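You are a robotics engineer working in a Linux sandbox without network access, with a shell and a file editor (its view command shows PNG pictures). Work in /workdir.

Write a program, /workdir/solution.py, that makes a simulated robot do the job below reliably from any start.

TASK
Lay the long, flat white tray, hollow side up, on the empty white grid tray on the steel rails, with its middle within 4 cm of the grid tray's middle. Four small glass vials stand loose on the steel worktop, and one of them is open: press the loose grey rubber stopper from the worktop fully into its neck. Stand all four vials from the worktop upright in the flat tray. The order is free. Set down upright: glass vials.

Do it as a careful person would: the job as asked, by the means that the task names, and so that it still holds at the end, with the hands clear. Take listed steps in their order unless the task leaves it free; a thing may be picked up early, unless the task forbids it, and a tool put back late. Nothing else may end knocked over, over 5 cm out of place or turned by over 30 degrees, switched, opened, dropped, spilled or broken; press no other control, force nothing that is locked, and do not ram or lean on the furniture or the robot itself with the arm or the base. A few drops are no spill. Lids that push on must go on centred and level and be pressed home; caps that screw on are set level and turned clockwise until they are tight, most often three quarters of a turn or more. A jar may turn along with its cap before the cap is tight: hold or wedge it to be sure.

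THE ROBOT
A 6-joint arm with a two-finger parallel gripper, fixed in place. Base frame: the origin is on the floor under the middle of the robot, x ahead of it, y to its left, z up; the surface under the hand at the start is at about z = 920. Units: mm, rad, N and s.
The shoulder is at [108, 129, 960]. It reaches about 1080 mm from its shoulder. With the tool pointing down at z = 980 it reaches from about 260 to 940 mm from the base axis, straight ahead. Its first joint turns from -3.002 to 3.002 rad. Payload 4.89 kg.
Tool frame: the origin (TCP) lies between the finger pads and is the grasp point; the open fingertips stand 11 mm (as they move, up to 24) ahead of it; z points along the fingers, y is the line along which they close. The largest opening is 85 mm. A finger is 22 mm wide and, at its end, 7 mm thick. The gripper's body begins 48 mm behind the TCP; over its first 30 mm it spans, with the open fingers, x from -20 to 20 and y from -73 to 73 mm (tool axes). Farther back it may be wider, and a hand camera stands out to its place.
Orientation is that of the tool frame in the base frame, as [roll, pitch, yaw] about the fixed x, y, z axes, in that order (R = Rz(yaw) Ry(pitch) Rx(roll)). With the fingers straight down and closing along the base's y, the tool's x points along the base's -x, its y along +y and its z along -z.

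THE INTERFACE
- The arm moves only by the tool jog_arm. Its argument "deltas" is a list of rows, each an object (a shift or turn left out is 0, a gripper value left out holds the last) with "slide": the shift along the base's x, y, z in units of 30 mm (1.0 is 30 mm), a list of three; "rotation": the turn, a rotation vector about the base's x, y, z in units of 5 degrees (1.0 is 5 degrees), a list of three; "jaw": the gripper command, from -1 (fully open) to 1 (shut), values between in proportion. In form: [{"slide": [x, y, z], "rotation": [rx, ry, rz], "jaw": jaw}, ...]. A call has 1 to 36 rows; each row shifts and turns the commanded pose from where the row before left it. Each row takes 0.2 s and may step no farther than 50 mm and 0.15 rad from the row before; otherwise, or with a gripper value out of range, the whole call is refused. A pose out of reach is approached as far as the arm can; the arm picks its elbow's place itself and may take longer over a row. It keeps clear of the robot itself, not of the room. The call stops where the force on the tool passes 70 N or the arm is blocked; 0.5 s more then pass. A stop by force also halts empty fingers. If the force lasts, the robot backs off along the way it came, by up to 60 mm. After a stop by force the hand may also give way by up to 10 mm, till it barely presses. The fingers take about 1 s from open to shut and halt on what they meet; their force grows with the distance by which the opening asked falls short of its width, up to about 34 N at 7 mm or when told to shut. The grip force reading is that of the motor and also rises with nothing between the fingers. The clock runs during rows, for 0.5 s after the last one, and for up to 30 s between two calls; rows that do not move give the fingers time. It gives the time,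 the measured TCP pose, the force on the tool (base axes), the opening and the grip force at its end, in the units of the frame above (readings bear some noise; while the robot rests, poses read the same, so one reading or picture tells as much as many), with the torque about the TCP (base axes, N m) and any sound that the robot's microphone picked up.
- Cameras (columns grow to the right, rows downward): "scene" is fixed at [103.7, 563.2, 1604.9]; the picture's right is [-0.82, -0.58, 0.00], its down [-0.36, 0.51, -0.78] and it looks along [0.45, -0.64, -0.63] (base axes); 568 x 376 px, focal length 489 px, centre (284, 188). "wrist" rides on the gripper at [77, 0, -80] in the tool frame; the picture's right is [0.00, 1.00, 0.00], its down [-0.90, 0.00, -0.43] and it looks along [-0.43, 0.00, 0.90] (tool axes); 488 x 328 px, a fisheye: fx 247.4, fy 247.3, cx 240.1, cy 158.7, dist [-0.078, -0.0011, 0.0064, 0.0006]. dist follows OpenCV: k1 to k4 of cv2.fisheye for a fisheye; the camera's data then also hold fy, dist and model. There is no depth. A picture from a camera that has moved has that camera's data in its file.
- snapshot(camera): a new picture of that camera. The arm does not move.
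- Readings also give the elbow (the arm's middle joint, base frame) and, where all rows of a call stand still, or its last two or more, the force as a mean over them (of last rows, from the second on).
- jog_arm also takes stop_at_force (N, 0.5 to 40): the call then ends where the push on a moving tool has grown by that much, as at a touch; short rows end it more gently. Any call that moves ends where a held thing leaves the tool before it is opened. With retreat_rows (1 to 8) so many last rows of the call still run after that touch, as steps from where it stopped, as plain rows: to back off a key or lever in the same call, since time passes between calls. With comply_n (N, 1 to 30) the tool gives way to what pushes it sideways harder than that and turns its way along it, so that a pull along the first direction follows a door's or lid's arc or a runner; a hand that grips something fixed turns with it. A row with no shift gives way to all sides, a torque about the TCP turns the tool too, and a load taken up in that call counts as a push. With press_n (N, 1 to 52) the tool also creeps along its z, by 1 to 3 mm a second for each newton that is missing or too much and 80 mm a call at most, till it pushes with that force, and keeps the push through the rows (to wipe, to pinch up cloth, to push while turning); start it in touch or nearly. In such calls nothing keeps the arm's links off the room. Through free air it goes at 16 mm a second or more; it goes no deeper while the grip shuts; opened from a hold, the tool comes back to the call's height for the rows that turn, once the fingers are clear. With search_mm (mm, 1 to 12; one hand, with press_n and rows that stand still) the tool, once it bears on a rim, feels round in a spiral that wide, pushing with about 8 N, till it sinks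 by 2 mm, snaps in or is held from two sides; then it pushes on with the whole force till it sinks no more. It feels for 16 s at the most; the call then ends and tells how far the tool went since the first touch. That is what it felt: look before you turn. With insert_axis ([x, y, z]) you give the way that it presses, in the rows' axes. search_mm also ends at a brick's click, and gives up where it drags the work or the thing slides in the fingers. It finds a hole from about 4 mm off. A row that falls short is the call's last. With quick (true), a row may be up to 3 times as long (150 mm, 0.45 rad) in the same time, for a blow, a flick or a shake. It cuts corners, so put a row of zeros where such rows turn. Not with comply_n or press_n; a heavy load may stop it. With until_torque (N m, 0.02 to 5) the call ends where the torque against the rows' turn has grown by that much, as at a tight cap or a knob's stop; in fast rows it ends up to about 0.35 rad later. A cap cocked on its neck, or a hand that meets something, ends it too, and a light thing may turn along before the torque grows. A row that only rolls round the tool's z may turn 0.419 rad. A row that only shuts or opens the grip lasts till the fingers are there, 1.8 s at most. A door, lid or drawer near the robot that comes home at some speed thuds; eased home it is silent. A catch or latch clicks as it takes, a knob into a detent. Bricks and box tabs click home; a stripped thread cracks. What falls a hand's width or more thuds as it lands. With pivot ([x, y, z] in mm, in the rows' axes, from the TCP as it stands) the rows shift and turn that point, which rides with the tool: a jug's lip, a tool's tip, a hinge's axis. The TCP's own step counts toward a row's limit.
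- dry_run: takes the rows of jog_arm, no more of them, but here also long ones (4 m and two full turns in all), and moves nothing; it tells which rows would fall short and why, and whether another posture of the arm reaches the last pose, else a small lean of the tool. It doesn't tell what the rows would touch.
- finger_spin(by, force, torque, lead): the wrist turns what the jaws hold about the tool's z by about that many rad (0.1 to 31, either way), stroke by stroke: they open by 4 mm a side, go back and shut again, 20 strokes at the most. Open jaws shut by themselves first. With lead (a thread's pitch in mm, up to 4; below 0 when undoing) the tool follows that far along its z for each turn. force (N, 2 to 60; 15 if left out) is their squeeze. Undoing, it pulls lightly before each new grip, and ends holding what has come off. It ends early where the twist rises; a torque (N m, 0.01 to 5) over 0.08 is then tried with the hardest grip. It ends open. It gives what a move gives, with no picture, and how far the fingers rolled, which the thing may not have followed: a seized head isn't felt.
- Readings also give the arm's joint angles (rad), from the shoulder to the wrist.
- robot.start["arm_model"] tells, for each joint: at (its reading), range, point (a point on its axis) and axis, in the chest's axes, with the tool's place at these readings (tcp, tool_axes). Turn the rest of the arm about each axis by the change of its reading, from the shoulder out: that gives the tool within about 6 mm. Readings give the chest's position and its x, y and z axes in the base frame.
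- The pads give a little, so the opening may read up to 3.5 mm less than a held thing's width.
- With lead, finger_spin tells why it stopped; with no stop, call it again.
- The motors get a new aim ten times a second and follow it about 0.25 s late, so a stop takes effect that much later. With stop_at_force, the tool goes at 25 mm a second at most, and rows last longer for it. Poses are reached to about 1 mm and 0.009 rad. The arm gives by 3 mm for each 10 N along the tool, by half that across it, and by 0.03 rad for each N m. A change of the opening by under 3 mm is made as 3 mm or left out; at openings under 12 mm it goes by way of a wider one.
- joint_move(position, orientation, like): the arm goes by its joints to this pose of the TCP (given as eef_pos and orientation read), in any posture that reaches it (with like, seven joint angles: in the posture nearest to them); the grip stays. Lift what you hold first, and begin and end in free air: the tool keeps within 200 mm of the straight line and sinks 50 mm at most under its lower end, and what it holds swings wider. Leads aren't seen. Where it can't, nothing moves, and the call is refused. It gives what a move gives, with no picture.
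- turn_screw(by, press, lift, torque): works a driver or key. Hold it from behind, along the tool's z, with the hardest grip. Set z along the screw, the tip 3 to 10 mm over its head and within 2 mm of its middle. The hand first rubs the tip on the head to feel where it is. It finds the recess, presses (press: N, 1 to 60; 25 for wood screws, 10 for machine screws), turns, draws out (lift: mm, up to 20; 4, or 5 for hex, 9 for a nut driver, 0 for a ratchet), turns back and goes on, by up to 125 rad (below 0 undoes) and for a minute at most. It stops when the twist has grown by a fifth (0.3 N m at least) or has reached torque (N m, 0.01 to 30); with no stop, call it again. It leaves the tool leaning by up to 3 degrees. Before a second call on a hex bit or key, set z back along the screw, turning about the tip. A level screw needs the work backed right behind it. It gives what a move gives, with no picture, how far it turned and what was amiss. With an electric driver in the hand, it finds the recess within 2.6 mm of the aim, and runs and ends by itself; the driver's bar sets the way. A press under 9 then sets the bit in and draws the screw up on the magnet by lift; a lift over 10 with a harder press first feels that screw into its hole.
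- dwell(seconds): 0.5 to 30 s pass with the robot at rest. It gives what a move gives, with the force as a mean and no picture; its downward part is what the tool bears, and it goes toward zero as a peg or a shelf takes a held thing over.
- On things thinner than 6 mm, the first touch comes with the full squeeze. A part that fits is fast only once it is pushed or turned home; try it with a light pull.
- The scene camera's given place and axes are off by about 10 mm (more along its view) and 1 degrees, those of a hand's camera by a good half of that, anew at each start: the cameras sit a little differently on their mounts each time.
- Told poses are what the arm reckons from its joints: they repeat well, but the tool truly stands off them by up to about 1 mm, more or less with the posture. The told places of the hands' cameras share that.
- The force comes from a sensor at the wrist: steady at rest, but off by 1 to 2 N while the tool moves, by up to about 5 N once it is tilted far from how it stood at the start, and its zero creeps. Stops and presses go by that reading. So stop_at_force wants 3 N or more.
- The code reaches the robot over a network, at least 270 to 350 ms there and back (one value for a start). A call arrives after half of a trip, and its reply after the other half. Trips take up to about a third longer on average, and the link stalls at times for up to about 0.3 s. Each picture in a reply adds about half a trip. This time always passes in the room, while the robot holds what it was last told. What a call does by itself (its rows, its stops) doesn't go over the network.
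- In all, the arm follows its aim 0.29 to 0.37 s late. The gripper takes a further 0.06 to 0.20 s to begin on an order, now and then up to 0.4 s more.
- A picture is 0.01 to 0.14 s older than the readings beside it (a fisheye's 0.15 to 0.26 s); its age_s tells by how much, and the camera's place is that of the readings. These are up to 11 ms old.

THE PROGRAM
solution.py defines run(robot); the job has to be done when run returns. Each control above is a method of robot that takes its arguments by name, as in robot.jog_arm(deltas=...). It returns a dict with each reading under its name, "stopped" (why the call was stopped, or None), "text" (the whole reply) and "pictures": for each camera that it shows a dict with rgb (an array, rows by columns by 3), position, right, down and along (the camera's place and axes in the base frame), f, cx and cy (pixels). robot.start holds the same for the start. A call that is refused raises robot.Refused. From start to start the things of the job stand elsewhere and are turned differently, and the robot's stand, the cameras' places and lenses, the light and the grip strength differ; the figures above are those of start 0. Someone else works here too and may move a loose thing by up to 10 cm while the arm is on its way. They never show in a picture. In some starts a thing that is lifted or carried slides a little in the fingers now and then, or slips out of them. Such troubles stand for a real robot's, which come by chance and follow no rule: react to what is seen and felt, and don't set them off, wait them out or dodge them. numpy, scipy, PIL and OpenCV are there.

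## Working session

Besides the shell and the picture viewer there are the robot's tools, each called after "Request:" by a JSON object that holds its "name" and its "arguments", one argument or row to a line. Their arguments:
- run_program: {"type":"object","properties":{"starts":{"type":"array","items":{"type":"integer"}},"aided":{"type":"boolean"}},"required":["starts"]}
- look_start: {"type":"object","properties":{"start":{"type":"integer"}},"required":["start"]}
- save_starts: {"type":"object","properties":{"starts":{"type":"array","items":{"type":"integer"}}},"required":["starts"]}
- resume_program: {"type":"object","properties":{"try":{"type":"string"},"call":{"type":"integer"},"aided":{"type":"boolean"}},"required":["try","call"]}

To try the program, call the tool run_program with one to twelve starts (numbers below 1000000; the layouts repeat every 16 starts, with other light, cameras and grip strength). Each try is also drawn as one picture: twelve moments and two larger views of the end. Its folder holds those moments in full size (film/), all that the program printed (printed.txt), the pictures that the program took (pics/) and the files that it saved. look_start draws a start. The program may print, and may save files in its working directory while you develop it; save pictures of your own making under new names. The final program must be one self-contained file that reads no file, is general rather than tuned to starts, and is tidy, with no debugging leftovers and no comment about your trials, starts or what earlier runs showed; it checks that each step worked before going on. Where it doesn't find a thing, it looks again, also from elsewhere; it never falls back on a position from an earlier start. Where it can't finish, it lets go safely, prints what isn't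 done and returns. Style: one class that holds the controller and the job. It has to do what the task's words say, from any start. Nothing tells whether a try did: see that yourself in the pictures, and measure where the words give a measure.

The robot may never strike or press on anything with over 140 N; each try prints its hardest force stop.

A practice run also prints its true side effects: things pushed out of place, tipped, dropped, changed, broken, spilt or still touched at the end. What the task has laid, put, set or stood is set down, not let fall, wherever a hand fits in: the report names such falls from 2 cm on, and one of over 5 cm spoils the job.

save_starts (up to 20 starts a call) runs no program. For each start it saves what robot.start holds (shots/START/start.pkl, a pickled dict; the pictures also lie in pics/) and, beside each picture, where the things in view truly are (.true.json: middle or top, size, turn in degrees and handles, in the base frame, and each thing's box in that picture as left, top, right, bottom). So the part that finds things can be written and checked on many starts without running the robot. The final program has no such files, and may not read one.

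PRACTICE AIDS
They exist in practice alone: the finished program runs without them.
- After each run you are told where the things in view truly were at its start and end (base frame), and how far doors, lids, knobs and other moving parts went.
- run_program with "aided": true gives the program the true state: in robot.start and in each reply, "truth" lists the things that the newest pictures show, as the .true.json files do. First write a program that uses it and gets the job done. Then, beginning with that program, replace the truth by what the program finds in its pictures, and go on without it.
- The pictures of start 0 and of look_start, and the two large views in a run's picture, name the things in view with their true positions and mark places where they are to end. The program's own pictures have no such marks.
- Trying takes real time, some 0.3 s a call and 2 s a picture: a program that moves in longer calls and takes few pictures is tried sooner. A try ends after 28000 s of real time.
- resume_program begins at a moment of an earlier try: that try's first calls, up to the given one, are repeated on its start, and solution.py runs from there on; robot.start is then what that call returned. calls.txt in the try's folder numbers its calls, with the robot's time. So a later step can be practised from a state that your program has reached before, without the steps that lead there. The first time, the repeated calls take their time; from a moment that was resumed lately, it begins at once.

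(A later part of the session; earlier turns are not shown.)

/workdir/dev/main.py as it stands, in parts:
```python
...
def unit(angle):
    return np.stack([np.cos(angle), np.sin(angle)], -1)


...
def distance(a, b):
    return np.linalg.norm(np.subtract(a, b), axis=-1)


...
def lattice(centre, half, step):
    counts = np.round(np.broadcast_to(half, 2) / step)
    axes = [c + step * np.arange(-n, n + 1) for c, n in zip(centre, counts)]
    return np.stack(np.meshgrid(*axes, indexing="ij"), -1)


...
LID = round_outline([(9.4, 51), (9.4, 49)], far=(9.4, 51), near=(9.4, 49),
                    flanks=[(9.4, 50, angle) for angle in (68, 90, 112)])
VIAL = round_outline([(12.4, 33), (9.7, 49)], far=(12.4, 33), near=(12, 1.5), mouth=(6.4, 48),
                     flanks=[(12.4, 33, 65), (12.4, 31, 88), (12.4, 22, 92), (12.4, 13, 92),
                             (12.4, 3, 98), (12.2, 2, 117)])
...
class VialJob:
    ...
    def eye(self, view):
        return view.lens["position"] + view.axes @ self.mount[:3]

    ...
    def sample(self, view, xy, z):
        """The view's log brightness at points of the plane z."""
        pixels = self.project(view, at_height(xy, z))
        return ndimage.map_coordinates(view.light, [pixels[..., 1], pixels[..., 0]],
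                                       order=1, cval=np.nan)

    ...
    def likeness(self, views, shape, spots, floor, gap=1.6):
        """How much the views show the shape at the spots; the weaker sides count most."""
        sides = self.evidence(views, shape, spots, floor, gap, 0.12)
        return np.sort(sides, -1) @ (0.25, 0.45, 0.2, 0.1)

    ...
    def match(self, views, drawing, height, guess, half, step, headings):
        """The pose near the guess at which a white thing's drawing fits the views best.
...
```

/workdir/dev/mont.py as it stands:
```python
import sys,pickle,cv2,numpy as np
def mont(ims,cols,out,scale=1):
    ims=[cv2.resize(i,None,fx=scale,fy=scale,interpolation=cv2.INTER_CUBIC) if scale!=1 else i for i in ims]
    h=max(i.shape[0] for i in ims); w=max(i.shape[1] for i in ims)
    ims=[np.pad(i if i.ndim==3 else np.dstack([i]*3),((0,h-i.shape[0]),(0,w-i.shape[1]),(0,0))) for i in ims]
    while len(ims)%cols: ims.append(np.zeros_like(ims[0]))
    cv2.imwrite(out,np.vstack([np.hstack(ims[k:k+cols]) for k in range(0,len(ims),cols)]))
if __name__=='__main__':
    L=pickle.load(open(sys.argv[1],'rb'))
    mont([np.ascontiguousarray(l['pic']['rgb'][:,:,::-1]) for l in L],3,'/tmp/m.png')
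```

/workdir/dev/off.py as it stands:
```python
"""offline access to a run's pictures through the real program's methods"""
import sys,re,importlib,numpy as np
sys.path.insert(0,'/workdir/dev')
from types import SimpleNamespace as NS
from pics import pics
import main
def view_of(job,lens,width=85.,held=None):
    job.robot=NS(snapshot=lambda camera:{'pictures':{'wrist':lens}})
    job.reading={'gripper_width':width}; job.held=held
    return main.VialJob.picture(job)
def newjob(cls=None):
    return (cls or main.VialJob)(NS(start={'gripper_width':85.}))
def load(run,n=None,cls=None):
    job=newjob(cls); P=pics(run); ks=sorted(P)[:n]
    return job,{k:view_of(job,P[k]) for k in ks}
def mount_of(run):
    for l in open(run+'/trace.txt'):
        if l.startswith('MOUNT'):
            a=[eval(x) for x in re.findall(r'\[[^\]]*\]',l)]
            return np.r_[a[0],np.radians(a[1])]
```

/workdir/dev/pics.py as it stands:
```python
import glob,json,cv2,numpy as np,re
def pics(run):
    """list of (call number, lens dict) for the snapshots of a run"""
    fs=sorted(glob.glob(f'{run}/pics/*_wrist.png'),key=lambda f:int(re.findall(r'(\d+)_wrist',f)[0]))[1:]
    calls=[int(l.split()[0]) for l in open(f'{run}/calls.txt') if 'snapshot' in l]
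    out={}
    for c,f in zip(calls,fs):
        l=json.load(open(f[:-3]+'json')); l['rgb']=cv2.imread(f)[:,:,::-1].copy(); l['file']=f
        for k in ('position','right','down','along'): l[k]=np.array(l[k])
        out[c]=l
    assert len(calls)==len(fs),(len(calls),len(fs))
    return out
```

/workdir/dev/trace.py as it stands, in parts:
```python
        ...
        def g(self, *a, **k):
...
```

```bash
cd /workdir; grep -n "PRINT\|SURVEY\|next_vial\|inspect\|MOUNT" runs/027_start59/trace.txt | cut -c1-330 | head -70
```

```text
40:MOUNT [-7.2, 9.32, 0.12] [-0.52, -0.09, -0.09] table 920.0
45:SURVEY vials [{xy=[529.45, 291.8] floor=920.00 score=0.90 stoppered=True} {xy=[549.4, -317.75] floor=920.00 score=0.81 stoppered=True} {xy=[429.4, -327.8] floor=920.00 score=0.76 stoppered=True} {xy=[598.35, 24.6] floor=920.00 score=0.74 stoppered=False} {xy=[660.85, -228.4] floor=920.00 score=0.56 stoppered=False} {xy=[661.0
49:inspect -> {xy=[598.2, 25.3] floor=920.00 score=0.74 stoppered=False yaw=0.00}
50:next_vial -> {xy=[598.2, 25.3] floor=920.00 score=0.74 stoppered=False yaw=0.00}
54:inspect -> {xy=[418.75, 149.75] floor=920.00 score=0.86 yaw=0.70}
73:inspect -> {xy=[597.75, 25.15] floor=920.00 score=0.74 stoppered=False yaw=0.00}
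74:next_vial -> {xy=[597.75, 25.15] floor=920.00 score=0.74 stoppered=False yaw=0.00}
91:inspect -> {xy=[598.75, 25.15] floor=920.00 score=0.74 stoppered=False yaw=0.00}
105:inspect -> {xy=[598.2, 25.15] floor=920.00 score=0.74 stoppered=True yaw=0.00}
146:inspect -> {xy=[549.4, -317.45] floor=920.00 score=0.81 stoppered=True yaw=-1.05}
147:next_vial -> {xy=[549.4, -317.45] floor=920.00 score=0.81 stoppered=True yaw=-1.05}
157:PRINT Trouble: the vial slipped out of the fingers.
186:SURVEY vials [{xy=[529.15, 291.8] floor=919.40 score=0.88 stoppered=True} {xy=[598.8, 24.7] floor=919.40 score=0.87 stoppered=True} {xy=[429.3, -327.9] floor=919.40 score=0.81 stoppered=True} {xy=[662.25, -234.4] floor=919.40 score=0.59 stoppered=True} {xy=[662.25, -274.4] floor=919.40 score=0.50 stoppered=True}] stoppers []
204:inspect -> {xy=[664.85, -234.65] floor=919.40 score=0.59 stoppered=True yaw=1.22}
205:next_vial -> {xy=[664.85, -234.65] floor=919.40 score=0.59 stoppered=True yaw=1.22}
211:PRINT Trouble: the vial isn't where it was seen.
240:SURVEY vials [{xy=[529.45, 291.8] floor=919.40 score=0.90 stoppered=True} {xy=[598.7, 25.1] floor=919.40 score=0.83 stoppered=True} {xy=[429.25, -327.8] floor=919.40 score=0.75 stoppered=True}] stoppers [] tray {xy=[815.0, -177.0] floor=947.40 slope=0.00 heading=0.00 score=0.39} grid {xy=[816.0, -176.0] floor=947.40 slope=0.
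255:inspect -> {xy=[598.6, 25.1] floor=919.40 score=0.83 stoppered=True yaw=0.00}
256:next_vial -> {xy=[598.6, 25.1] floor=919.40 score=0.83 stoppered=True yaw=0.00}
295:inspect -> {xy=[429.95, -328.1] floor=919.40 score=0.75 stoppered=True yaw=-1.22}
296:next_vial -> {xy=[429.95, -328.1] floor=919.40 score=0.75 stoppered=True yaw=-1.22}
330:inspect -> {xy=[529.3, 291.95] floor=919.40 score=0.90 stoppered=True yaw=1.05}
331:next_vial -> {xy=[529.3, 291.95] floor=919.40 score=0.90 stoppered=True yaw=1.05}
386:SURVEY vials [{xy=[646.7, -186.35] floor=919.40 score=0.46 stoppered=False}] stoppers [] tray {xy=[815.0, -176.0] floor=947.40 slope=0.00 heading=0.00 score=0.34} grid {xy=[816.0, -176.0] floor=947.40 slope=0.00 heading=0.00 score=0.21}
393:inspect -> {xy=[641.75, -173.85] floor=919.40 score=0.46 stoppered=False yaw=0.00}
394:PRINT Trouble: no stoppered vial was found.
421:SURVEY vials [] stoppers [] tray {xy=[815.0, -176.0] floor=947.40 slope=0.00 heading=0.00 score=0.34} grid {xy=[816.0, -176.0] floor=947.40 slope=0.00 heading=0.00 score=0.21}
458:SURVEY vials [{xy=[662.05, -259.7] floor=919.40 score=0.46 stoppered=False}] stoppers [] tray {xy=[815.0, -177.0] floor=947.40 slope=0.00 heading=0.00 score=0.32} grid {xy=[816.0, -176.0] floor=947.40 slope=0.00 heading=0.00 score=0.18}
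465:inspect -> {xy=[662.05, -261.7] floor=919.40 score=0.46 stoppered=False yaw=-1.22}
466:PRINT Trouble: no stoppered vial was found.
493:SURVEY vials [{xy=[661.5, -254.1] floor=919.40 score=0.47 stoppered=False}] stoppers [] tray {xy=[815.0, -177.0] floor=947.40 slope=0.00 heading=0.00 score=0.32} grid {xy=[816.0, -176.0] floor=947.40 slope=0.00 heading=0.00 score=0.18}
508:inspect -> {xy=[661.9, -242.9] floor=919.40 score=0.47 stoppered=False yaw=-1.40}
509:next_vial -> {xy=[661.9, -242.9] floor=919.40 score=0.47 stoppered=True yaw=-1.40}
517:PRINT Trouble: the vial isn't where it was seen.
546:SURVEY vials [] stoppers [] tray {xy=[815.0, -177.0] floor=947.40 slope=0.00 heading=0.00 score=0.34} grid {xy=[816.0, -176.0] floor=947.40 slope=0.00 heading=0.00 score=0.20}
583:SURVEY vials [{xy=[662.2, -255.15] floor=919.40 score=0.48 stoppered=False}] stoppers [] tray {xy=[815.0, -177.0] floor=947.40 slope=0.00 heading=0.00 score=0.34} grid {xy=[816.0, -176.0] floor=947.40 slope=0.00 heading=0.00 score=0.20}
587:inspect -> {xy=[662.35, -265.95] floor=919.40 score=0.48 stoppered=False yaw=-1.40}
588:next_vial -> {xy=[662.35, -265.95] floor=919.40 score=0.48 stoppered=True yaw=-1.40}
600:PRINT Trouble: the vial isn't where it was seen.
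629:SURVEY vials [] stoppers [] tray {xy=[815.0, -177.0] floor=947.40 slope=0.00 heading=0.00 score=0.34} grid {xy=[816.0, -176.0] floor=947.40 slope=0.00 heading=0.00 score=0.20}
666:SURVEY vials [] stoppers [] tray {xy=[815.0, -177.0] floor=947.40 slope=0.00 heading=0.00 score=0.34} grid {xy=[816.0, -176.0] floor=947.40 slope=0.00 heading=0.00 score=0.21}
667:PRINT Trouble: no stoppered vial was found.
693:SURVEY vials [{xy=[661.75, -259.1] floor=919.40 score=0.45 stoppered=False}] stoppers [] tray {xy=[815.0, -177.0] floor=947.40 slope=0.00 heading=0.00 score=0.34} grid {xy=[816.0, -176.0] floor=947.40 slope=0.00 heading=0.00 score=0.21}
711:inspect -> {xy=[663.8, -262.6] floor=919.40 score=0.45 stoppered=False yaw=-1.22}
737:SURVEY vials [{xy=[646.7, -186.0] floor=919.40 score=0.47 stoppered=False}] stoppers [] tray {xy=[815.0, -177.0] floor=947.40 slope=0.00 heading=0.00 score=0.35} grid {xy=[816.0, -176.0] floor=947.40 slope=0.00 heading=0.00 score=0.21}
744:inspect -> {xy=[644.0, -173.9] floor=919.40 score=0.47 stoppered=False yaw=0.00}
745:PRINT Trouble: no stoppered vial was found.
772:SURVEY vials [] stoppers [] tray {xy=[815.0, -177.0] floor=947.40 slope=0.00 heading=0.00 score=0.35} grid {xy=[816.0, -176.0] floor=947.40 slope=0.00 heading=0.00 score=0.21}
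809:SURVEY vials [{xy=[662.35, -258.1] floor=919.40 score=0.47 stoppered=False}] stoppers [{xy=[523.95, -358.7] floor=919.40 score=0.60}] tray {xy=[815.0, -177.0] floor=947.40 slope=0.00 heading=0.00 score=0.34} grid {xy=[816.0, -176.0] floor=947.40 slope=0.00 heading=0.00 score=0.19}
816:inspect -> {xy=[663.5, -256.85] floor=919.40 score=0.47 stoppered=False yaw=-1.40}
817:next_vial -> {xy=[663.5, -256.85] floor=919.40 score=0.47 stoppered=True yaw=-1.40}
829:PRINT Trouble: the vial isn't where it was seen.
832:PRINT Not done: not all vials stand in the flat tray.
```

```bash
cd /workdir; grep -n "PRINT\|SURVEY\|next_vial\|inspect\|MOUNT" runs/027_start185/trace.txt | cut -c1-330 | head -70
```

```text
40:MOUNT [-6.07, 6.9, -0.35] [0.11, 0.69, -0.34] table 920.0
45:SURVEY vials [{xy=[530.3, 309.15] floor=920.00 score=0.89 stoppered=True} {xy=[550.3, -300.4] floor=920.00 score=0.79 stoppered=True} {xy=[574.0, 25.4] floor=920.00 score=0.73 stoppered=False} {xy=[430.1, -310.15] floor=920.00 score=0.68 stoppered=True} {xy=[661.45, -29.4] floor=920.00 score=0.51 stoppered=False} {xy=[612.35,
49:inspect -> {xy=[574.15, 25.55] floor=920.00 score=0.73 stoppered=False yaw=0.17}
50:next_vial -> {xy=[574.15, 25.55] floor=920.00 score=0.73 stoppered=False yaw=0.17}
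54:inspect -> {xy=[419.7, 249.0] floor=920.00 score=0.85 yaw=1.05}
69:inspect -> {xy=[573.85, 25.55] floor=920.00 score=0.73 stoppered=False yaw=0.17}
70:next_vial -> {xy=[573.85, 25.55] floor=920.00 score=0.73 stoppered=False yaw=0.17}
87:inspect -> {xy=[574.9, 26.15] floor=920.00 score=0.73 stoppered=False yaw=0.17}
104:inspect -> {xy=[574.95, 26.3] floor=920.00 score=0.73 stoppered=True yaw=0.17}
144:inspect -> {xy=[575.0, 26.3] floor=920.00 score=0.73 stoppered=True yaw=0.17}
145:next_vial -> {xy=[575.0, 26.3] floor=920.00 score=0.73 stoppered=True yaw=0.17}
178:inspect -> {xy=[550.4, -300.35] floor=920.00 score=0.79 stoppered=True yaw=-1.05}
179:next_vial -> {xy=[550.4, -300.35] floor=920.00 score=0.79 stoppered=True yaw=-1.05}
192:PRINT Trouble: the vial slipped out of the fingers.
221:SURVEY vials [{xy=[529.85, 309.0] floor=919.60 score=0.88 stoppered=True} {xy=[430.0, -310.45] floor=919.60 score=0.68 stoppered=True} {xy=[602.5, -600.4] floor=919.60 score=0.49 stoppered=True}] stoppers [] tray {xy=[816.0, -77.0] floor=947.60 slope=0.00 heading=0.00 score=0.35} grid {xy=[816.0, -76.0] floor=947.60 slope=0.
239:inspect -> {xy=[430.0, -310.05] floor=919.60 score=0.68 stoppered=True yaw=-1.22}
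240:next_vial -> {xy=[430.0, -310.05] floor=919.60 score=0.68 stoppered=True yaw=-1.22}
273:inspect -> {xy=[530.0, 309.45] floor=919.60 score=0.88 stoppered=True yaw=1.05}
274:next_vial -> {xy=[530.0, 309.45] floor=919.60 score=0.88 stoppered=True yaw=1.05}
310:inspect -> {xy=[610.85, -584.0] floor=919.60 score=0.49 stoppered=True yaw=-1.57}
311:next_vial -> {xy=[610.85, -584.0] floor=919.60 score=0.49 stoppered=True yaw=-1.57}
323:PRINT Trouble: something stopped the fingers over a vial.
352:SURVEY vials [] stoppers [] tray {xy=[816.0, -77.0] floor=947.60 slope=0.00 heading=0.00 score=0.33} grid {xy=[816.0, -76.0] floor=947.60 slope=0.00 heading=0.00 score=0.19}
389:SURVEY vials [{xy=[613.0, -586.5] floor=919.60 score=0.47 stoppered=False}] stoppers [] tray {xy=[816.0, -77.0] floor=947.60 slope=0.00 heading=0.00 score=0.32} grid {xy=[816.0, -76.0] floor=947.60 slope=0.00 heading=0.00 score=0.18}
396:inspect -> {xy=[606.5, -592.0] floor=919.60 score=0.47 stoppered=False yaw=-1.57}
397:PRINT Trouble: no stoppered vial was found.
424:SURVEY vials [{xy=[601.5, -602.9] floor=919.60 score=0.51 stoppered=False}] stoppers [] tray {xy=[816.0, -77.0] floor=947.60 slope=0.00 heading=0.00 score=0.32} grid {xy=[816.0, -76.0] floor=947.60 slope=0.00 heading=0.00 score=0.18}
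442:inspect -> None
468:SURVEY vials [] stoppers [] tray {xy=[816.0, -77.0] floor=947.60 slope=0.00 heading=0.00 score=0.33} grid {xy=[816.0, -76.0] floor=947.60 slope=0.00 heading=0.00 score=0.18}
469:PRINT Trouble: no stoppered vial was found.
495:SURVEY vials [{xy=[611.6, -597.3] floor=919.60 score=0.48 stoppered=False}] stoppers [] tray {xy=[816.0, -77.0] floor=947.60 slope=0.00 heading=0.00 score=0.33} grid {xy=[816.0, -76.0] floor=947.60 slope=0.00 heading=0.00 score=0.18}
513:inspect -> {xy=[608.2, -585.65] floor=919.60 score=0.48 stoppered=False yaw=-1.57}
514:next_vial -> {xy=[608.2, -585.65] floor=919.60 score=0.48 stoppered=True yaw=-1.57}
521:PRINT Trouble: the vial isn't where it was seen.
550:SURVEY vials [{xy=[601.1, -605.25] floor=919.60 score=0.56 stoppered=False} {xy=[663.1, -159.3] floor=919.60 score=0.54 stoppered=True} {xy=[663.7, -136.9] floor=919.60 score=0.47 stoppered=True}] stoppers [] tray {xy=[816.0, -77.0] floor=947.60 slope=0.00 heading=0.00 score=0.33} grid {xy=[816.0, -76.0] floor=947.60 slope=0
565:inspect -> {xy=[663.4, -148.6] floor=919.60 score=0.47 stoppered=True yaw=-1.40}
566:next_vial -> {xy=[663.4, -148.6] floor=919.60 score=0.47 stoppered=True yaw=-1.40}
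576:PRINT Trouble: the fingers missed the vial.
605:SURVEY vials [] stoppers [] tray {xy=[816.0, -77.0] floor=947.60 slope=0.00 heading=0.00 score=0.32} grid {xy=[816.0, -76.0] floor=947.60 slope=0.00 heading=0.00 score=0.18}
642:SURVEY vials [{xy=[613.15, -587.05] floor=919.60 score=0.46 stoppered=False}] stoppers [] tray {xy=[816.0, -77.0] floor=947.60 slope=0.00 heading=0.00 score=0.30} grid {xy=[816.0, -76.0] floor=947.60 slope=0.00 heading=0.00 score=0.17}
649:inspect -> {xy=[606.2, -588.85] floor=919.60 score=0.46 stoppered=False yaw=-1.57}
650:PRINT Trouble: no stoppered vial was found.
677:SURVEY vials [{xy=[602.4, -602.9] floor=919.60 score=0.49 stoppered=True}] stoppers [] tray {xy=[816.0, -77.0] floor=947.60 slope=0.00 heading=0.00 score=0.30} grid {xy=[816.0, -76.0] floor=947.60 slope=0.00 heading=0.00 score=0.17}
695:inspect -> None
721:SURVEY vials [] stoppers [] tray {xy=[816.0, -77.0] floor=947.60 slope=0.00 heading=0.00 score=0.32} grid {xy=[816.0, -76.0] floor=947.60 slope=0.00 heading=0.00 score=0.18}
722:PRINT Trouble: no stoppered vial was found.
748:SURVEY vials [{xy=[612.5, -586.9] floor=919.60 score=0.48 stoppered=False}] stoppers [] tray {xy=[816.0, -77.0] floor=947.60 slope=0.00 heading=0.00 score=0.32} grid {xy=[816.0, -76.0] floor=947.60 slope=0.00 heading=0.00 score=0.18}
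766:inspect -> {xy=[606.55, -591.5] floor=919.60 score=0.48 stoppered=False yaw=-1.57}
792:SURVEY vials [{xy=[601.6, -602.9] floor=919.60 score=0.51 stoppered=True}] stoppers [] tray {xy=[816.0, -77.0] floor=947.60 slope=0.00 heading=0.00 score=0.32} grid {xy=[816.0, -76.0] floor=947.60 slope=0.00 heading=0.00 score=0.18}
799:inspect -> None
800:PRINT Trouble: no stoppered vial was found.
802:PRINT Not done: not all vials stand in the flat tray.
```

```bash
cd /workdir; sed -n 144,162p runs/027_start59/trace.txt | cut -c1-260; echo; sed -n 176,196p runs/027_start185/trace.txt | cut -c1-260; for r in $(grep -l "vial slipped" runs/*/printed.txt); do d=$(dirname $r); echo == $d; grep -B4 "vial slipped" $d/trace.txt | cut -c1-220; done
```

```text
  #110 picture
    locate n1 w14 d[0.0, 0.3] s0.74
inspect -> {xy=[549.4, -317.45] floor=920.00 score=0.81 stoppered=True yaw=-1.05}
next_vial -> {xy=[549.4, -317.45] floor=920.00 score=0.81 stoppered=True yaw=-1.05}
  #111 t238 [549.4, -317.5, 1060.4] att[-60.0, -0.0, -0.0] F[0.5, 0.2, -0.5] M[-0.04, 0.1, -0.02] w45.3 g0.0   
  #112 t240 [549.4, -317.6, 1003.8] att[-60.0, 0.0, 0.0] F[0.2, -0.1, 0.2] M[-0.01, 0.02, -0.01] w45.3 g0.0   
  #113 picture
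    locate n1 w2 d[0.0, 0.1] s0.73
  #114 t244 [549.4, -317.4, 956.3] att[-60.0, -0.0, -0.0] F[0.3, -0.1, 0.3] M[0.02, 0.04, 0.01] w45.3 g0.1 {'stop_at_force': 4.0}  
  #115 t248 [549.4, -317.3, 956.4] att[-60.0, -0.0, 0.0] F[0.3, 0.0, 0.6] M[-0.01, 0.04, -0.01] w22.9 g16.1   
grip -> None
pick_vial -> None
  #116 t251 [549.5, -317.1, 1022.4] att[-60.0, 0.0, -0.0] F[-0.2, 0.0, -1.0] M[-0.04, -0.02, -0.02] w18.9 g7.5   
PRINT Trouble: the vial slipped out of the fingers.
  #117 t253 [549.5, -317.0, 1058.7] att[-60.0, -0.0, 0.0] F[0.0, -0.2, -1.0] M[0.02, 0.02, -0.02] w18.9 g7.9   
recover -> None
  #118 t255 [550.3, -317.3, 1154.5] att[-60.0, -0.0, 0.0] F[0.3, 0.0, -1.0] M[-0.01, 0.04, -0.03] w18.9 g7.3   
  #119 t258 [550.2, -317.3, 1154.6] att[-60.0, -0.0, 0.0] F[0.1, 0.2, -1.1] M[-0.04, 0.02, -0.03] w85.2 g0.0   thud
  #120 t261 [484.6, -410.0, 1154.4] att[-0.0, 0.0, 0.0] F[0.2, 0.5, -0.9] M[-0.08, 0.04, -0.01] w85.2 g0.2   

  #129 picture
    locate n1 w14 d[0.1, 0.1] s0.66
inspect -> {xy=[550.4, -300.35] floor=920.00 score=0.79 stoppered=True yaw=-1.05}
next_vial -> {xy=[550.4, -300.35] floor=920.00 score=0.79 stoppered=True yaw=-1.05}
  #130 t293 [550.5, -299.7, 1060.8] att[-60.0, -0.0, 0.0] F[1.2, 0.4, 0.7] M[-0.04, 0.17, 0.0] w44.8 g0.2   
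  #131 t295 [550.1, -300.6, 1003.2] att[-60.0, 0.0, 0.0] F[0.7, 0.3, 0.1] M[-0.03, 0.12, 0.0] w44.8 g0.1   
  #132 t297 [550.2, -300.6, 1003.2] att[-60.0, 0.0, 0.0] F[0.6, 0.3, 0.1] M[-0.03, 0.1, 0.0] w44.8 g0.1   
  #133 t298 [550.6, -299.9, 1004.5] att[-60.0, -0.0, -0.0] F[0.5, -0.1, 0.1] M[0.03, 0.08, 0.02] w44.8 g0.1   
  #134 t300 [550.4, -300.7, 1004.3] att[-60.0, 0.0, 0.0] F[0.1, 0.2, 0.6] M[-0.03, 0.03, -0.01] w44.8 g0.1   
  #135 picture
    locate n1 w2 d[-0.1, 0.3] s0.73
  #136 t304 [550.5, -300.9, 956.8] att[-60.0, 0.0, 0.0] F[1.1, 0.3, 0.5] M[-0.03, 0.15, 0.0] w44.8 g0.1 {'stop_at_force': 4.0}  
  #137 t308 [550.5, -300.9, 956.8] att[-60.0, 0.0, 0.0] F[1.1, -0.1, 0.3] M[0.02, 0.14, 0.0] w22.4 g32.4   
grip -> None
pick_vial -> None
  #138 t311 [550.5, -300.5, 1022.6] att[-60.0, -0.0, 0.0] F[0.3, -0.4, 0.2] M[0.07, 0.06, -0.04] w15.7 g0.1  stopped in row 9: the held thing left the tool; the commanded pose is now the measured one 
PRINT Trouble: the vial slipped out of the fingers.
  #139 t313 [550.4, -300.4, 1059.5] att[-60.0, 0.0, 0.0] F[-0.1, 0.4, -0.2] M[-0.05, -0.02, -0.01] w15.7 g0.0   
recover -> None
  #140 t316 [550.4, -300.3, 1154.7] att[-60.0, 0.0, 0.0] F[0.2, 0.3, 0.8] M[-0.04, 0.04, 0.0] w15.7 g0.0   
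  #141 t318 [550.4, -300.2, 1154.6] att[-60.0, -0.0, -0.0] F[0.4, 0.3, 0.4] M[-0.03, 0.08, -0.01] w85.1 g0.1   
== runs/020_start37
  #217 t476 [651.4, -300.9, 956.8] att[-50.0, 0.0, 0.0] F[-0.1, -0.6, 1.2] M[0.11, -0.05, 0.01] w22.7 g27.8   
grip -> None
pick_vial -> None
  #218 t478 [651.7, -300.6, 1032.6] att[-50.0, 0.0, -0.0] F[0.5, -0.4, -0.3] M[0.07, 0.07, -0.01] w15.7 g0.0  stopped in row 8: the held thing left the tool; the commanded pose is now the measured one 
PRINT Trouble: the vial slipped out of the fingers.
--
  #365 t812 [531.8, -311.4, 956.0] att[-60.0, 0.0, 0.0] F[-0.1, -0.7, 1.3] M[0.12, -0.03, 0.03] w21.6 g22.4   
grip -> None
pick_vial -> None
  #366 t814 [531.6, -311.3, 1019.5] att[-60.0, 0.0, 0.0] F[0.0, 0.1, 0.0] M[0.01, -0.01, 0.0] w14.7 g0.0  stopped in row 7: the held thing left the tool; the commanded pose is now the measured one 
PRINT Trouble: the vial slipped out of the fingers.
== runs/020_start45
  #299 t670 [525.0, 222.2, 956.3] att[50.0, 0.0, 0.0] F[-0.3, 0.4, -0.6] M[-0.05, -0.05, 0.01] w22.8 g22.8   
grip -> None
pick_vial -> None
  #300 t672 [525.0, 221.9, 1016.3] att[50.0, 0.0, -0.0] F[-0.5, -0.2, -1.1] M[0.03, -0.08, -0.01] w16.1 g0.0  stopped in row 7: the held thing left the tool; the commanded pose is now the measured one 
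PRINT Trouble: the vial slipped out of the fingers.
== runs/021_start59
  #685 t1309 [439.0, -317.4, 956.0] att[-70.0, 0.0, -0.0] F[0.6, -0.4, -0.5] M[0.04, 0.1, 0.0] w21.7 g17.1   
grip -> None
pick_vial -> None
  #686 t1311 [438.6, -316.7, 1039.9] att[-70.0, -0.0, -0.0] F[0.4, 0.1, -1.1] M[-0.03, 0.07, -0.01] w15.5 g0.0  stopped in row 9: the held thing left the tool; the commanded pose is now the measured one 
PRINT Trouble: the vial slipped out of the fingers.
--
  #983 t1940 [475.5, -295.3, 956.6] att[-70.0, 0.0, -0.0] F[0.6, 0.0, -0.1] M[-0.03, 0.09, -0.03] w21.7 g17.3   
grip -> None
pick_vial -> None
  #984 t1942 [475.3, -295.0, 1029.8] att[-70.0, -0.0, 0.0] F[0.9, 0.2, -0.9] M[-0.04, 0.12, -0.03] w15.5 g0.0  stopped in row 8: the held thing left the tool; the commanded pose is now the measured one 
PRINT Trouble: the vial slipped out of the fingers.
== runs/027_start185
  #137 t308 [550.5, -300.9, 956.8] att[-60.0, 0.0, 0.0] F[1.1, -0.1, 0.3] M[0.02, 0.14, 0.0] w22.4 g32.4   
grip -> None
pick_vial -> None
  #138 t311 [550.5, -300.5, 1022.6] att[-60.0, -0.0, 0.0] F[0.3, -0.4, 0.2] M[0.07, 0.06, -0.04] w15.7 g0.1  stopped in row 9: the held thing left the tool; the commanded pose is now the measured one 
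PRINT Trouble: the vial slipped out of the fingers.
== runs/027_start59
  #115 t248 [549.4, -317.3, 956.4] att[-60.0, -0.0, 0.0] F[0.3, 0.0, 0.6] M[-0.01, 0.04, -0.01] w22.9 g16.1   
grip -> None
pick_vial -> None
  #116 t251 [549.5, -317.1, 1022.4] att[-60.0, 0.0, -0.0] F[-0.2, 0.0, -1.0] M[-0.04, -0.02, -0.02] w18.9 g7.5   
PRINT Trouble: the vial slipped out of the fingers.
```

View /workdir/runs/027_start59/film.png

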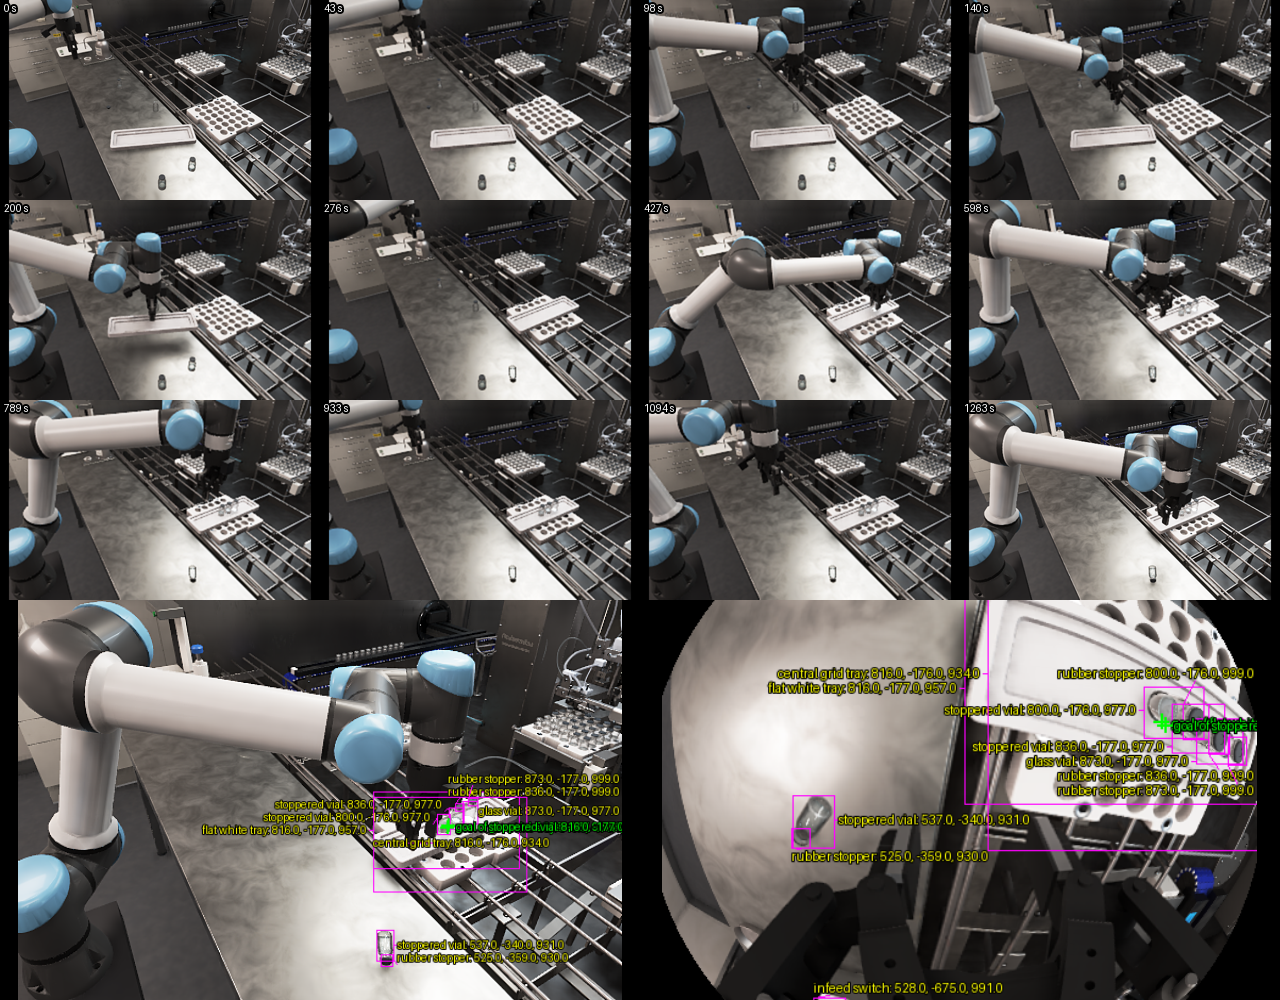

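```bash
cd /workdir
cat > /tmp/ly.py <<'E'
import sys; sys.path.insert(0,'/workdir/dev')
from off import *
from mont import mont
import cv2
from main import *
ims=[]
for run,xy,k0 in (('runs/027_start59',(537,-340),120),('runs/027_start185',(556,-306),142),('runs/021_start59',(479,-312),990)):
    job,V=load(run); job.mount=mount_of(run)
    n=0
    for k,v in V.items():
        if k<k0: continue
        e=job.eye(v)
        if distance(e[:2],xy)>0.9*(e[2]-920): continue
        sp=lattice(xy,50,0.5)
        m=job.sample(v,sp,931.)
        if np.isfinite(m).mean()<0.7: continue
        im=np.uint8(np.clip(np.exp(np.nan_to_num(m))-15,0,255))[::-1,::-1].copy()
        cv2.putText(im,f"{k} {np.round(e-[*xy,920]).astype(int)}",(2,12),0,0.4,0,1)
        ims.append(im); n+=1
        if n==12: break
    while len(ims)%6: ims.append(np.zeros((201,201),np.uint8))
mont(ims,6,'/tmp/m.png')
E
python /tmp/ly.py
```

```text
(no output)
```

View /tmp/m.png

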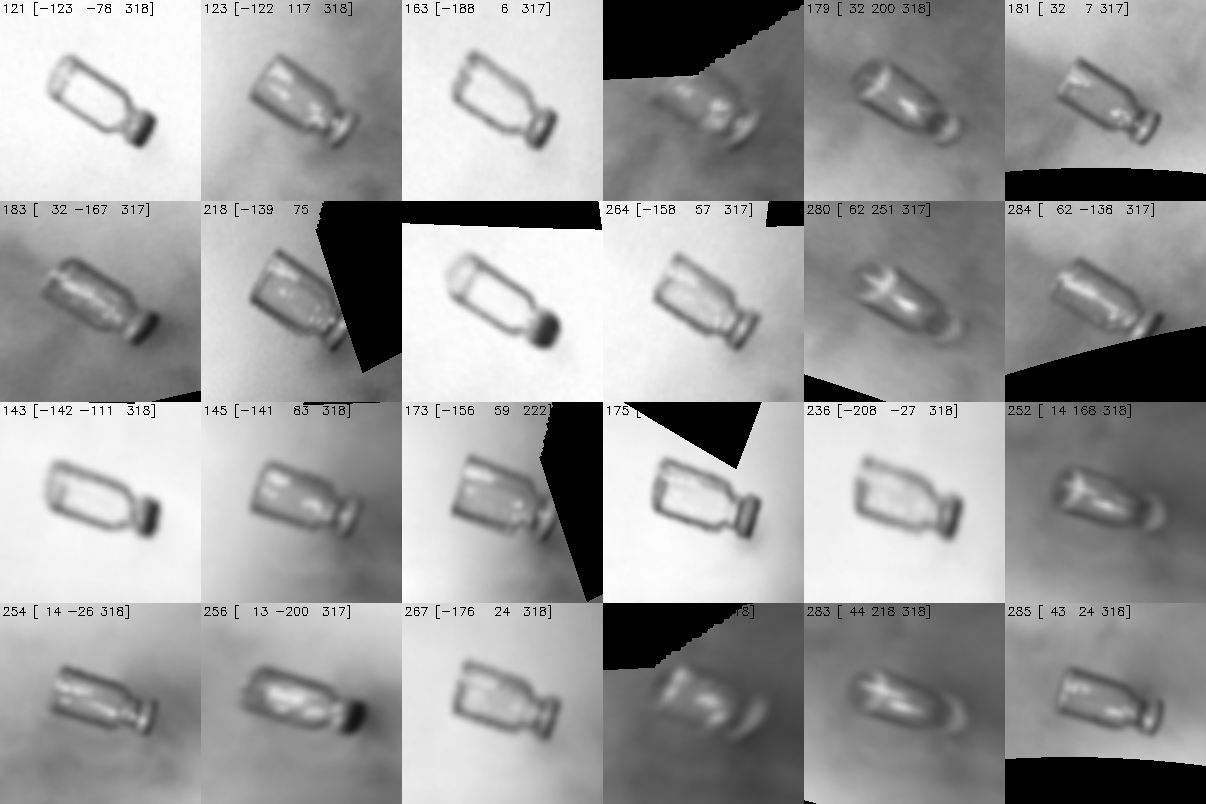

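```bash
cd /workdir; cat > /tmp/st.py <<'E'
import glob,re,numpy as np
T=[];F=[];drops={};ins=[]
for f in sorted(glob.glob('runs/0[12][0-9]_start*/trace.txt')):
    n=int(f[5:8])
    if n<18: continue
    if n==21 and re.search('start(54|58|59)',f): continue
    L=open(f).read().split('\n')
    grips=[];last=None;held=None;loc=None;lastins=None
    for l in L:
        m=re.match(r'\s+#\d+ t\d+ \[([-\d.]+), ([-\d.]+), ([-\d.]+)\].* w([\d.]+) g([\d.]+)',l)
        if m:
            last=[float(x) for x in m.groups()]
            if held:
                if last[3]>held[0]+5: held=None
                else: drops.setdefault(held[1],[]).append((round(last[3]-held[0],1),last[4],f[5:-10]))
        if l.startswith('PRINT') and 'slipped' in l: held=None
        if l.startswith('grip'):
            kind='stopper' if last[2]<949 and last[3]<20.5 else 'tray' if last[2]<953 or last[2]>965 else 'vial'
            held=(last[3],kind)
            if kind=='vial': grips.append(last[:2])
    grips=np.array(grips).reshape(-1,2)
    for l in L:
        m=re.match(r'\s+locate n(\d) w14 d\[([-\d.]+), ([-\d.]+)\] s([\d.]+)',l)
        if m: loc=[float(x) for x in m.groups()]
        if l.startswith('inspect') and 'stoppered' in l:
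            xy=np.array(eval(re.search(r'xy=(\[[^\]]*\])',l).group(1)))
            ok=len(grips) and np.linalg.norm(grips-xy,axis=1).min()<6
            ins.append((bool(ok),loc[0],np.hypot(*loc[1:3]),loc[3],f[5:-10],xy.round().tolist()))
        if l.startswith('SURVEY'):
            s=l.split('stoppers')[0]
            for xy,sc in re.findall(r'xy=(\[[^\]]*\]) floor=[\d.]+ score=([\d.]+)',s):
                xy=np.array(eval(xy)); ok=len(grips) and np.linalg.norm(grips-xy,axis=1).min()<8
                (T if ok else F).append((float(sc),f[5:-10],xy.round().tolist()))
T.sort();F.sort(reverse=True)
print(len(T),T[:12]);print(len(F),F[:30])
print('inspect true',sorted([(i[3],i[1],round(i[2],1),i[4]) for i in ins if i[0]])[:12], 'max d',sorted([round(i[2],1) for i in ins if i[0]])[-8:])
print('inspect false',sorted([(i[3],i[1],round(i[2],1),i[4],i[5]) for i in ins if not i[0]],reverse=True))
for k,v in drops.items(): print(k,len(v),sorted(v)[:14])
E
python /tmp/st.py
```

```text
248 [(0.56, '018_start28', [479.0, -507.0]), (0.56, '018_start28', [600.0, -497.0]), (0.58, '019_start44', [481.0, -507.0]), (0.59, '020_start37', [721.0, 433.0]), (0.6, '018_start46', [481.0, -481.0]), (0.6, '020_start37', [722.0, 433.0]), (0.61, '018_start41', [430.0, -310.0]), (0.61, '020_start41', [431.0, -310.0]), (0.61, '027_start188', [480.0, -508.0]), (0.61, '027_start188', [600.0, -498.0]), (0.62, '019_start41', [431.0, -310.0]), (0.62, '021_start55', [649.0, -482.0])]
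58 [(0.79, '018_start47', [470.0, 251.0]), (0.76, '027_start173', [522.0, 223.0]), (0.75, '018_start37', [722.0, 433.0]), (0.69, '018_start37', [722.0, 432.0]), (0.68, '018_start37', [722.0, 432.0]), (0.68, '018_start37', [722.0, 432.0]), (0.68, '018_start37', [722.0, 432.0]), (0.65, '018_start37', [722.0, 432.0]), (0.6, '018_start37', [722.0, 432.0]), (0.6, '018_start37', [721.0, 431.0]), (0.59, '027_start59', [662.0, -234.0]), (0.59, '018_start44', [481.0, -507.0]), (0.56, '027_start59', [661.0, -228.0]), (0.56, '027_start185', [601.0, -605.0]), (0.56, '020_start45', [663.0, -212.0]), (0.54, '027_start185', [663.0, -159.0]), (0.53, '020_start45', [663.0, -213.0]), (0.52, '020_start45', [664.0, -173.0]), (0.52, '020_start45', [663.0, -214.0]), (0.51, '027_start185', [661.0, -29.0]), (0.51, '027_start185', [602.0, -603.0]), (0.51, '027_start185', [602.0, -603.0]), (0.51, '020_start45', [663.0, -209.0]), (0.5, '027_start59', [662.0, -274.0]), (0.5, '027_start59', [661.0, -253.0]), (0.5, '027_start58', [662.0, -88.0]), (0.5, '020_start45', [664.0, -254.0]), (0.49, '027_start185', [612.0, -588.0]), (0.49, '027_start185', [602.0, -600.0]), (0.49, '027_start185', [602.0, -603.0])]
inspect true [(0.58, 2.0, np.float64(1.0), '019_start44'), (0.61, 1.0, np.float64(1.4), '019_start44'), (0.64, 1.0, np.float64(0.1), '018_start43'), (0.64, 1.0, np.float64(0.4), '019_start49'), (0.64, 2.0, np.float64(0.5), '020_start41'), (0.65, 1.0, np.float64(0.1), '021_start60'), (0.65, 2.0, np.float64(0.3), '018_start41'), (0.65, 2.0, np.float64(0.4), '019_start41'), (0.66, 1.0, np.float64(0.1), '018_start48'), (0.66, 1.0, np.float64(0.1), '027_start185'), (0.66, 1.0, np.float64(0.3), '027_start185'), (0.66, 2.0, np.float64(0.1), '020_start41')] max d [np.float64(1.6), np.float64(1.7), np.float64(1.7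), np.float64(1.8), np.float64(1.9), np.float64(2.2), np.float64(2.4), np.float64(9.3)]
inspect false [(0.74, 1.0, np.float64(2.1), '018_start37', [723.0, 432.0]), (0.74, 1.0, np.float64(1.8), '018_start37', [723.0, 432.0]), (0.74, 1.0, np.float64(1.7), '018_start37', [723.0, 432.0]), (0.74, 1.0, np.float64(1.3), '018_start37', [723.0, 432.0]), (0.74, 1.0, np.float64(1.2), '018_start37', [723.0, 432.0]), (0.74, 1.0, np.float64(0.9), '018_start37', [723.0, 433.0]), (0.74, 1.0, np.float64(0.9), '018_start37', [723.0, 432.0]), (0.74, 1.0, np.float64(0.8), '018_start37', [723.0, 433.0]), (0.73, 1.0, np.float64(0.9), '018_start37', [723.0, 432.0]), (0.72, 1.0, np.float64(0.4), '027_start173', [522.0, 223.0]), (0.72, 1.0, np.float64(0.4), '018_start37', [722.0, 432.0]), (0.72, 1.0, np.float64(0.2), '027_start173', [522.0, 223.0]), (0.69, 1.0, np.float64(0.4), '018_start47', [470.0, 251.0]), (0.64, 1.0, np.float64(11.7), '027_start185', [663.0, -149.0]), (0.62, 1.0, np.float64(10.8), '027_start59', [662.0, -266.0]), (0.61, 1.0, np.float64(11.2), '027_start59', [662.0, -243.0]), (0.53, 2.0, np.float64(3.5), '020_start45', [666.0, -209.0]), (0.53, 2.0, np.float64(1.6), '027_start59', [664.0, -257.0]), (0.52, 2.0, np.float64(14.0), '020_start45', [665.0, -238.0]), (0.52, 2.0, np.float64(2.6), '027_start59', [665.0, -235.0]), (0.5, 2.0, np.float64(4.1), '027_start59', [664.0, -263.0]), (0.46, 2.0, np.float64(13.4), '027_start59', [642.0, -174.0]), (0.46, 2.0, np.float64(12.4), '027_start59', [644.0, -174.0]), (0.45, 2.0, np.float64(7.1), '027_start185', [606.0, -589.0]), (0.45, 2.0, np.float64(2.0), '027_start59', [662.0, -262.0]), (0.44, 2.0, np.float64(12.2), '027_start185', [608.0, -586.0]), (0.44, 2.0, np.float64(8.5), '027_start185', [606.0, -592.0]), (0.42, 2.0, np.float64(7.5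), '027_start185', [607.0, -592.0]), (0.41, 2.0, np.float64(18.4), '027_start185', [611.0, -584.0])]
stopper 357 [(-0.4, 14.0, '018_start47'), (-0.4, 14.3, '018_start47'), (-0.4, 14.3, '018_start47'), (-0.4, 14.5, '018_start47'), (-0.4, 14.6, '018_start47'), (-0.4, 14.7, '018_start47'), (-0.4, 14.8, '018_start47'), (-0.4, 15.0, '018_start47'), (-0.4, 15.3, '018_start47'), (-0.3, 18.0, '020_start37'), (-0.3, 18.6, '020_start37'), (0.0, 11.1, '018_start28'), (0.0, 11.2, '018_start28'), (0.0, 11.3, '018_start28')]
tray 366 [(-8.5, 0.0, '020_start45'), (-8.5, 0.1, '020_start45'), (-7.2, 0.0, '018_start37'), (-7.2, 0.0, '018_start37'), (-7.0, 0.1, '018_start43'), (0.0, 17.4, '027_start59'), (0.0, 17.5, '027_start59'), (0.0, 17.6, '027_start59'), (0.0, 17.7, '027_start59'), (0.0, 17.8, '018_start28'), (0.0, 17.8, '018_start28'), (0.0, 17.9, '027_start59'), (0.0, 18.3, '018_start28'), (0.0, 18.4, '027_start59')]
vial 752 [(-7.0, 0.0, '020_start37'), (-6.9, 0.0, '020_start37'), (-6.7, 0.0, '020_start45'), (-6.7, 0.1, '027_start185'), (-4.0, 7.5, '027_start59'), (-2.7, 18.7, '027_start131'), (-2.7, 19.0, '027_start131'), (-2.7, 19.1, '027_start131'), (-2.7, 19.1, '027_start131'), (-2.7, 19.1, '027_start131'), (-2.7, 19.1, '027_start131'), (-2.7, 19.4, '027_start131'), (-2.7, 19.4, '027_start131'), (-1.8, 19.4, '027_start166')]
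```

```bash
cd /workdir; for r in 131 166; do grep -A7 "^pick_vial" runs/027_start$r/trace.txt | grep -v "^ *locate\|picture" | cut -c1-150 | grep -B3 -A3 " w\(19\|20\)\." | head -12; echo; done; grep -n "PRINT" runs/027_start173/trace.txt runs/027_start131/trace.txt runs/027_start166/trace.txt
cat > dev/ev_false.py <<'E'
import sys; sys.path.insert(0,'/workdir/dev')
from off import *
from main import *
import glob,pickle
from multiprocessing import Pool
def one(f):
    run=f[:-10]; L=open(f).read().split('\n'); P=pics(run); job=newjob(); job.mount=mount_of(run)
    grips=[];last=None;out=[];pk=[];held=False
    for l in L:
        m=re.match(r'\s+#\d+ t\d+ \[([-\d.]+), ([-\d.]+), ([-\d.]+)\].* w([\d.]+) g([\d.]+)',l)
        if m: last=[float(x) for x in m.groups()]
        if l.startswith('grip') and 953<last[2]<965: grips.append(last[:2])
    grips=np.array(grips).reshape(-1,2)
    for l in L:
        m=re.match(r'\s+#\d+ t\d+ .* w([\d.]+) g([\d.]+)',l)
        if m: w=float(m.group(1))
        m=re.match(r'\s+#(\d+) picture',l)
        if m: pk.append((int(m.group(1)),w))
        m=re.match(r'\s+locate n(\d) w14 d\[([-\d.]+), ([-\d.]+)\] s([\d.]+)',l)
        if m: loc=[float(x) for x in m.groups()]
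        if l.startswith('inspect') and 'stoppered' in l:
            xy=np.array(eval(re.search(r'xy=(\[[^\]]*\])',l).group(1)))
            ok=bool(len(grips) and np.linalg.norm(grips-xy,axis=1).min()<6) or (loc[3]>.68)
            V=[view_of(job,P[k],w,NS() if w<80 else None) for k,w in pk[-int(loc[0]):]]
            s=job.likeness(V,VIAL,xy[None],920.)[0]
            ring=job.likeness(V,VIAL,xy+np.multiply.outer((10,14),unit(np.arange(48)*np.pi/24)),920.).max()
            lid=job.likeness(V,LID,lattice(xy,1,1.),920.).max()
            out.append((ok,int(loc[0]),round(s,2),round(ring,2),round(s-ring,2),round(lid,2),'stoppered=True' in l,run[5:],xy.round().tolist()))
    return out
fs=[f for f in sorted(glob.glob('runs/0[12][0-9]_start*/trace.txt')) if int(f[5:8])>=18 and not re.search('021_start(54|58|59)',f)]
R=sum(Pool(4).map(one,fs),[])
print(len(R))
print('true by margin'); [print(*r) for r in sorted([r for r in R if r[0]],key=lambda r:r[4])[:10]]
print('false'); [print(*r) for r in sorted([r for r in R if not r[0]],key=lambda r:-r[4])]
E
python dev/ev_false.py; nproc
```

```text
pick_vial -> None
  #138 t280 [600.5, -158.2, 1023.2] att[-30.0, 0.0, 0.0] F[0.0, 0.2, -0.9] M[-0.03, 0.01, -0.02] w19.6 g19.1   
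  #139 t284 [894.8, -175.8, 1022.1] att[-0.0, 0.0, -0.0] F[-0.3, -0.3, -0.7] M[0.03, -0.05, 0.0] w19.6 g19.1   
  #140 t286 [896.2, -175.6, 1006.2] att[-0.0, 0.0, -0.0] F[-0.1, -0.6, 0.7] M[0.09, -0.04, -0.01] w19.6 g19.4 {'stop_at_force': 4.0} stopped in row 9:
  #141 t288 [896.0, -175.6, 1006.2] att[-0.0, 0.0, -0.0] F[-0.1, -0.4, 0.0] M[0.06, -0.04, 0.0] w19.6 g19.0 {'stop_at_force': 4.0} stopped in row 4: t
PRINT Trouble: something is in the way under the vial.
  #142 t290 [895.5, -176.2, 1048.1] att[0.0, 0.0, 0.0] F[0.0, -0.2, -0.7] M[0.02, 0.0, -0.01] w19.6 g19.1   
  #143 t294 [601.4, -158.6, 1049.0] att[-30.0, -0.0, 0.0] F[0.9, -0.5, -0.9] M[0.08, 0.12, -0.01] w19.6 g19.4   
--
pick_vial -> None
  #188 t384 [602.6, -159.7, 1023.3] att[-30.0, -0.0, 0.0] F[0.2, 0.1, -1.3] M[-0.01, 0.02, 0.0] w21.6 g30.5   


runs/027_start173/trace.txt:282:PRINT Done.
runs/027_start131/trace.txt:182:PRINT Trouble: something is in the way under the vial.
runs/027_start131/trace.txt:366:PRINT Done.
runs/027_start166/trace.txt:282:PRINT Done.
2multiprocessing.pool.RemoteTraceback: 
"""
Traceback (most recent call last):
  File "/workdir/dev/ev_false.py", line 7, in one
    run=f[:-10]; L=open(f).read().split('\n'); P=pics(run); job=newjob(); job.mount=mount_of(run)
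                                                 ~~~~^^^^^
  File "/workdir/dev/pics.py", line 5, in pics
    calls=[int(l.split()[0]) for l in open(f'{run}/calls.txt') if 'snapshot' in l]
                                      ~~~~^^^^^^^^^^^^^^^^^^^^
FileNotFoundError: [Errno 2] No such file or directory: 'runs/020_start37/calls.txt'
"""

The above exception was the direct cause of the following exception:

Traceback (most recent call last):
  File "/workdir/dev/ev_false.py", line 31, in <module>
    R=sum(Pool(4).map(one,fs),[])
          ~~~~~~~~~~~^^^^^^^^
FileNotFoundError: [Errno 2] No such file or directory: 'runs/020_start37/calls.txt'
```

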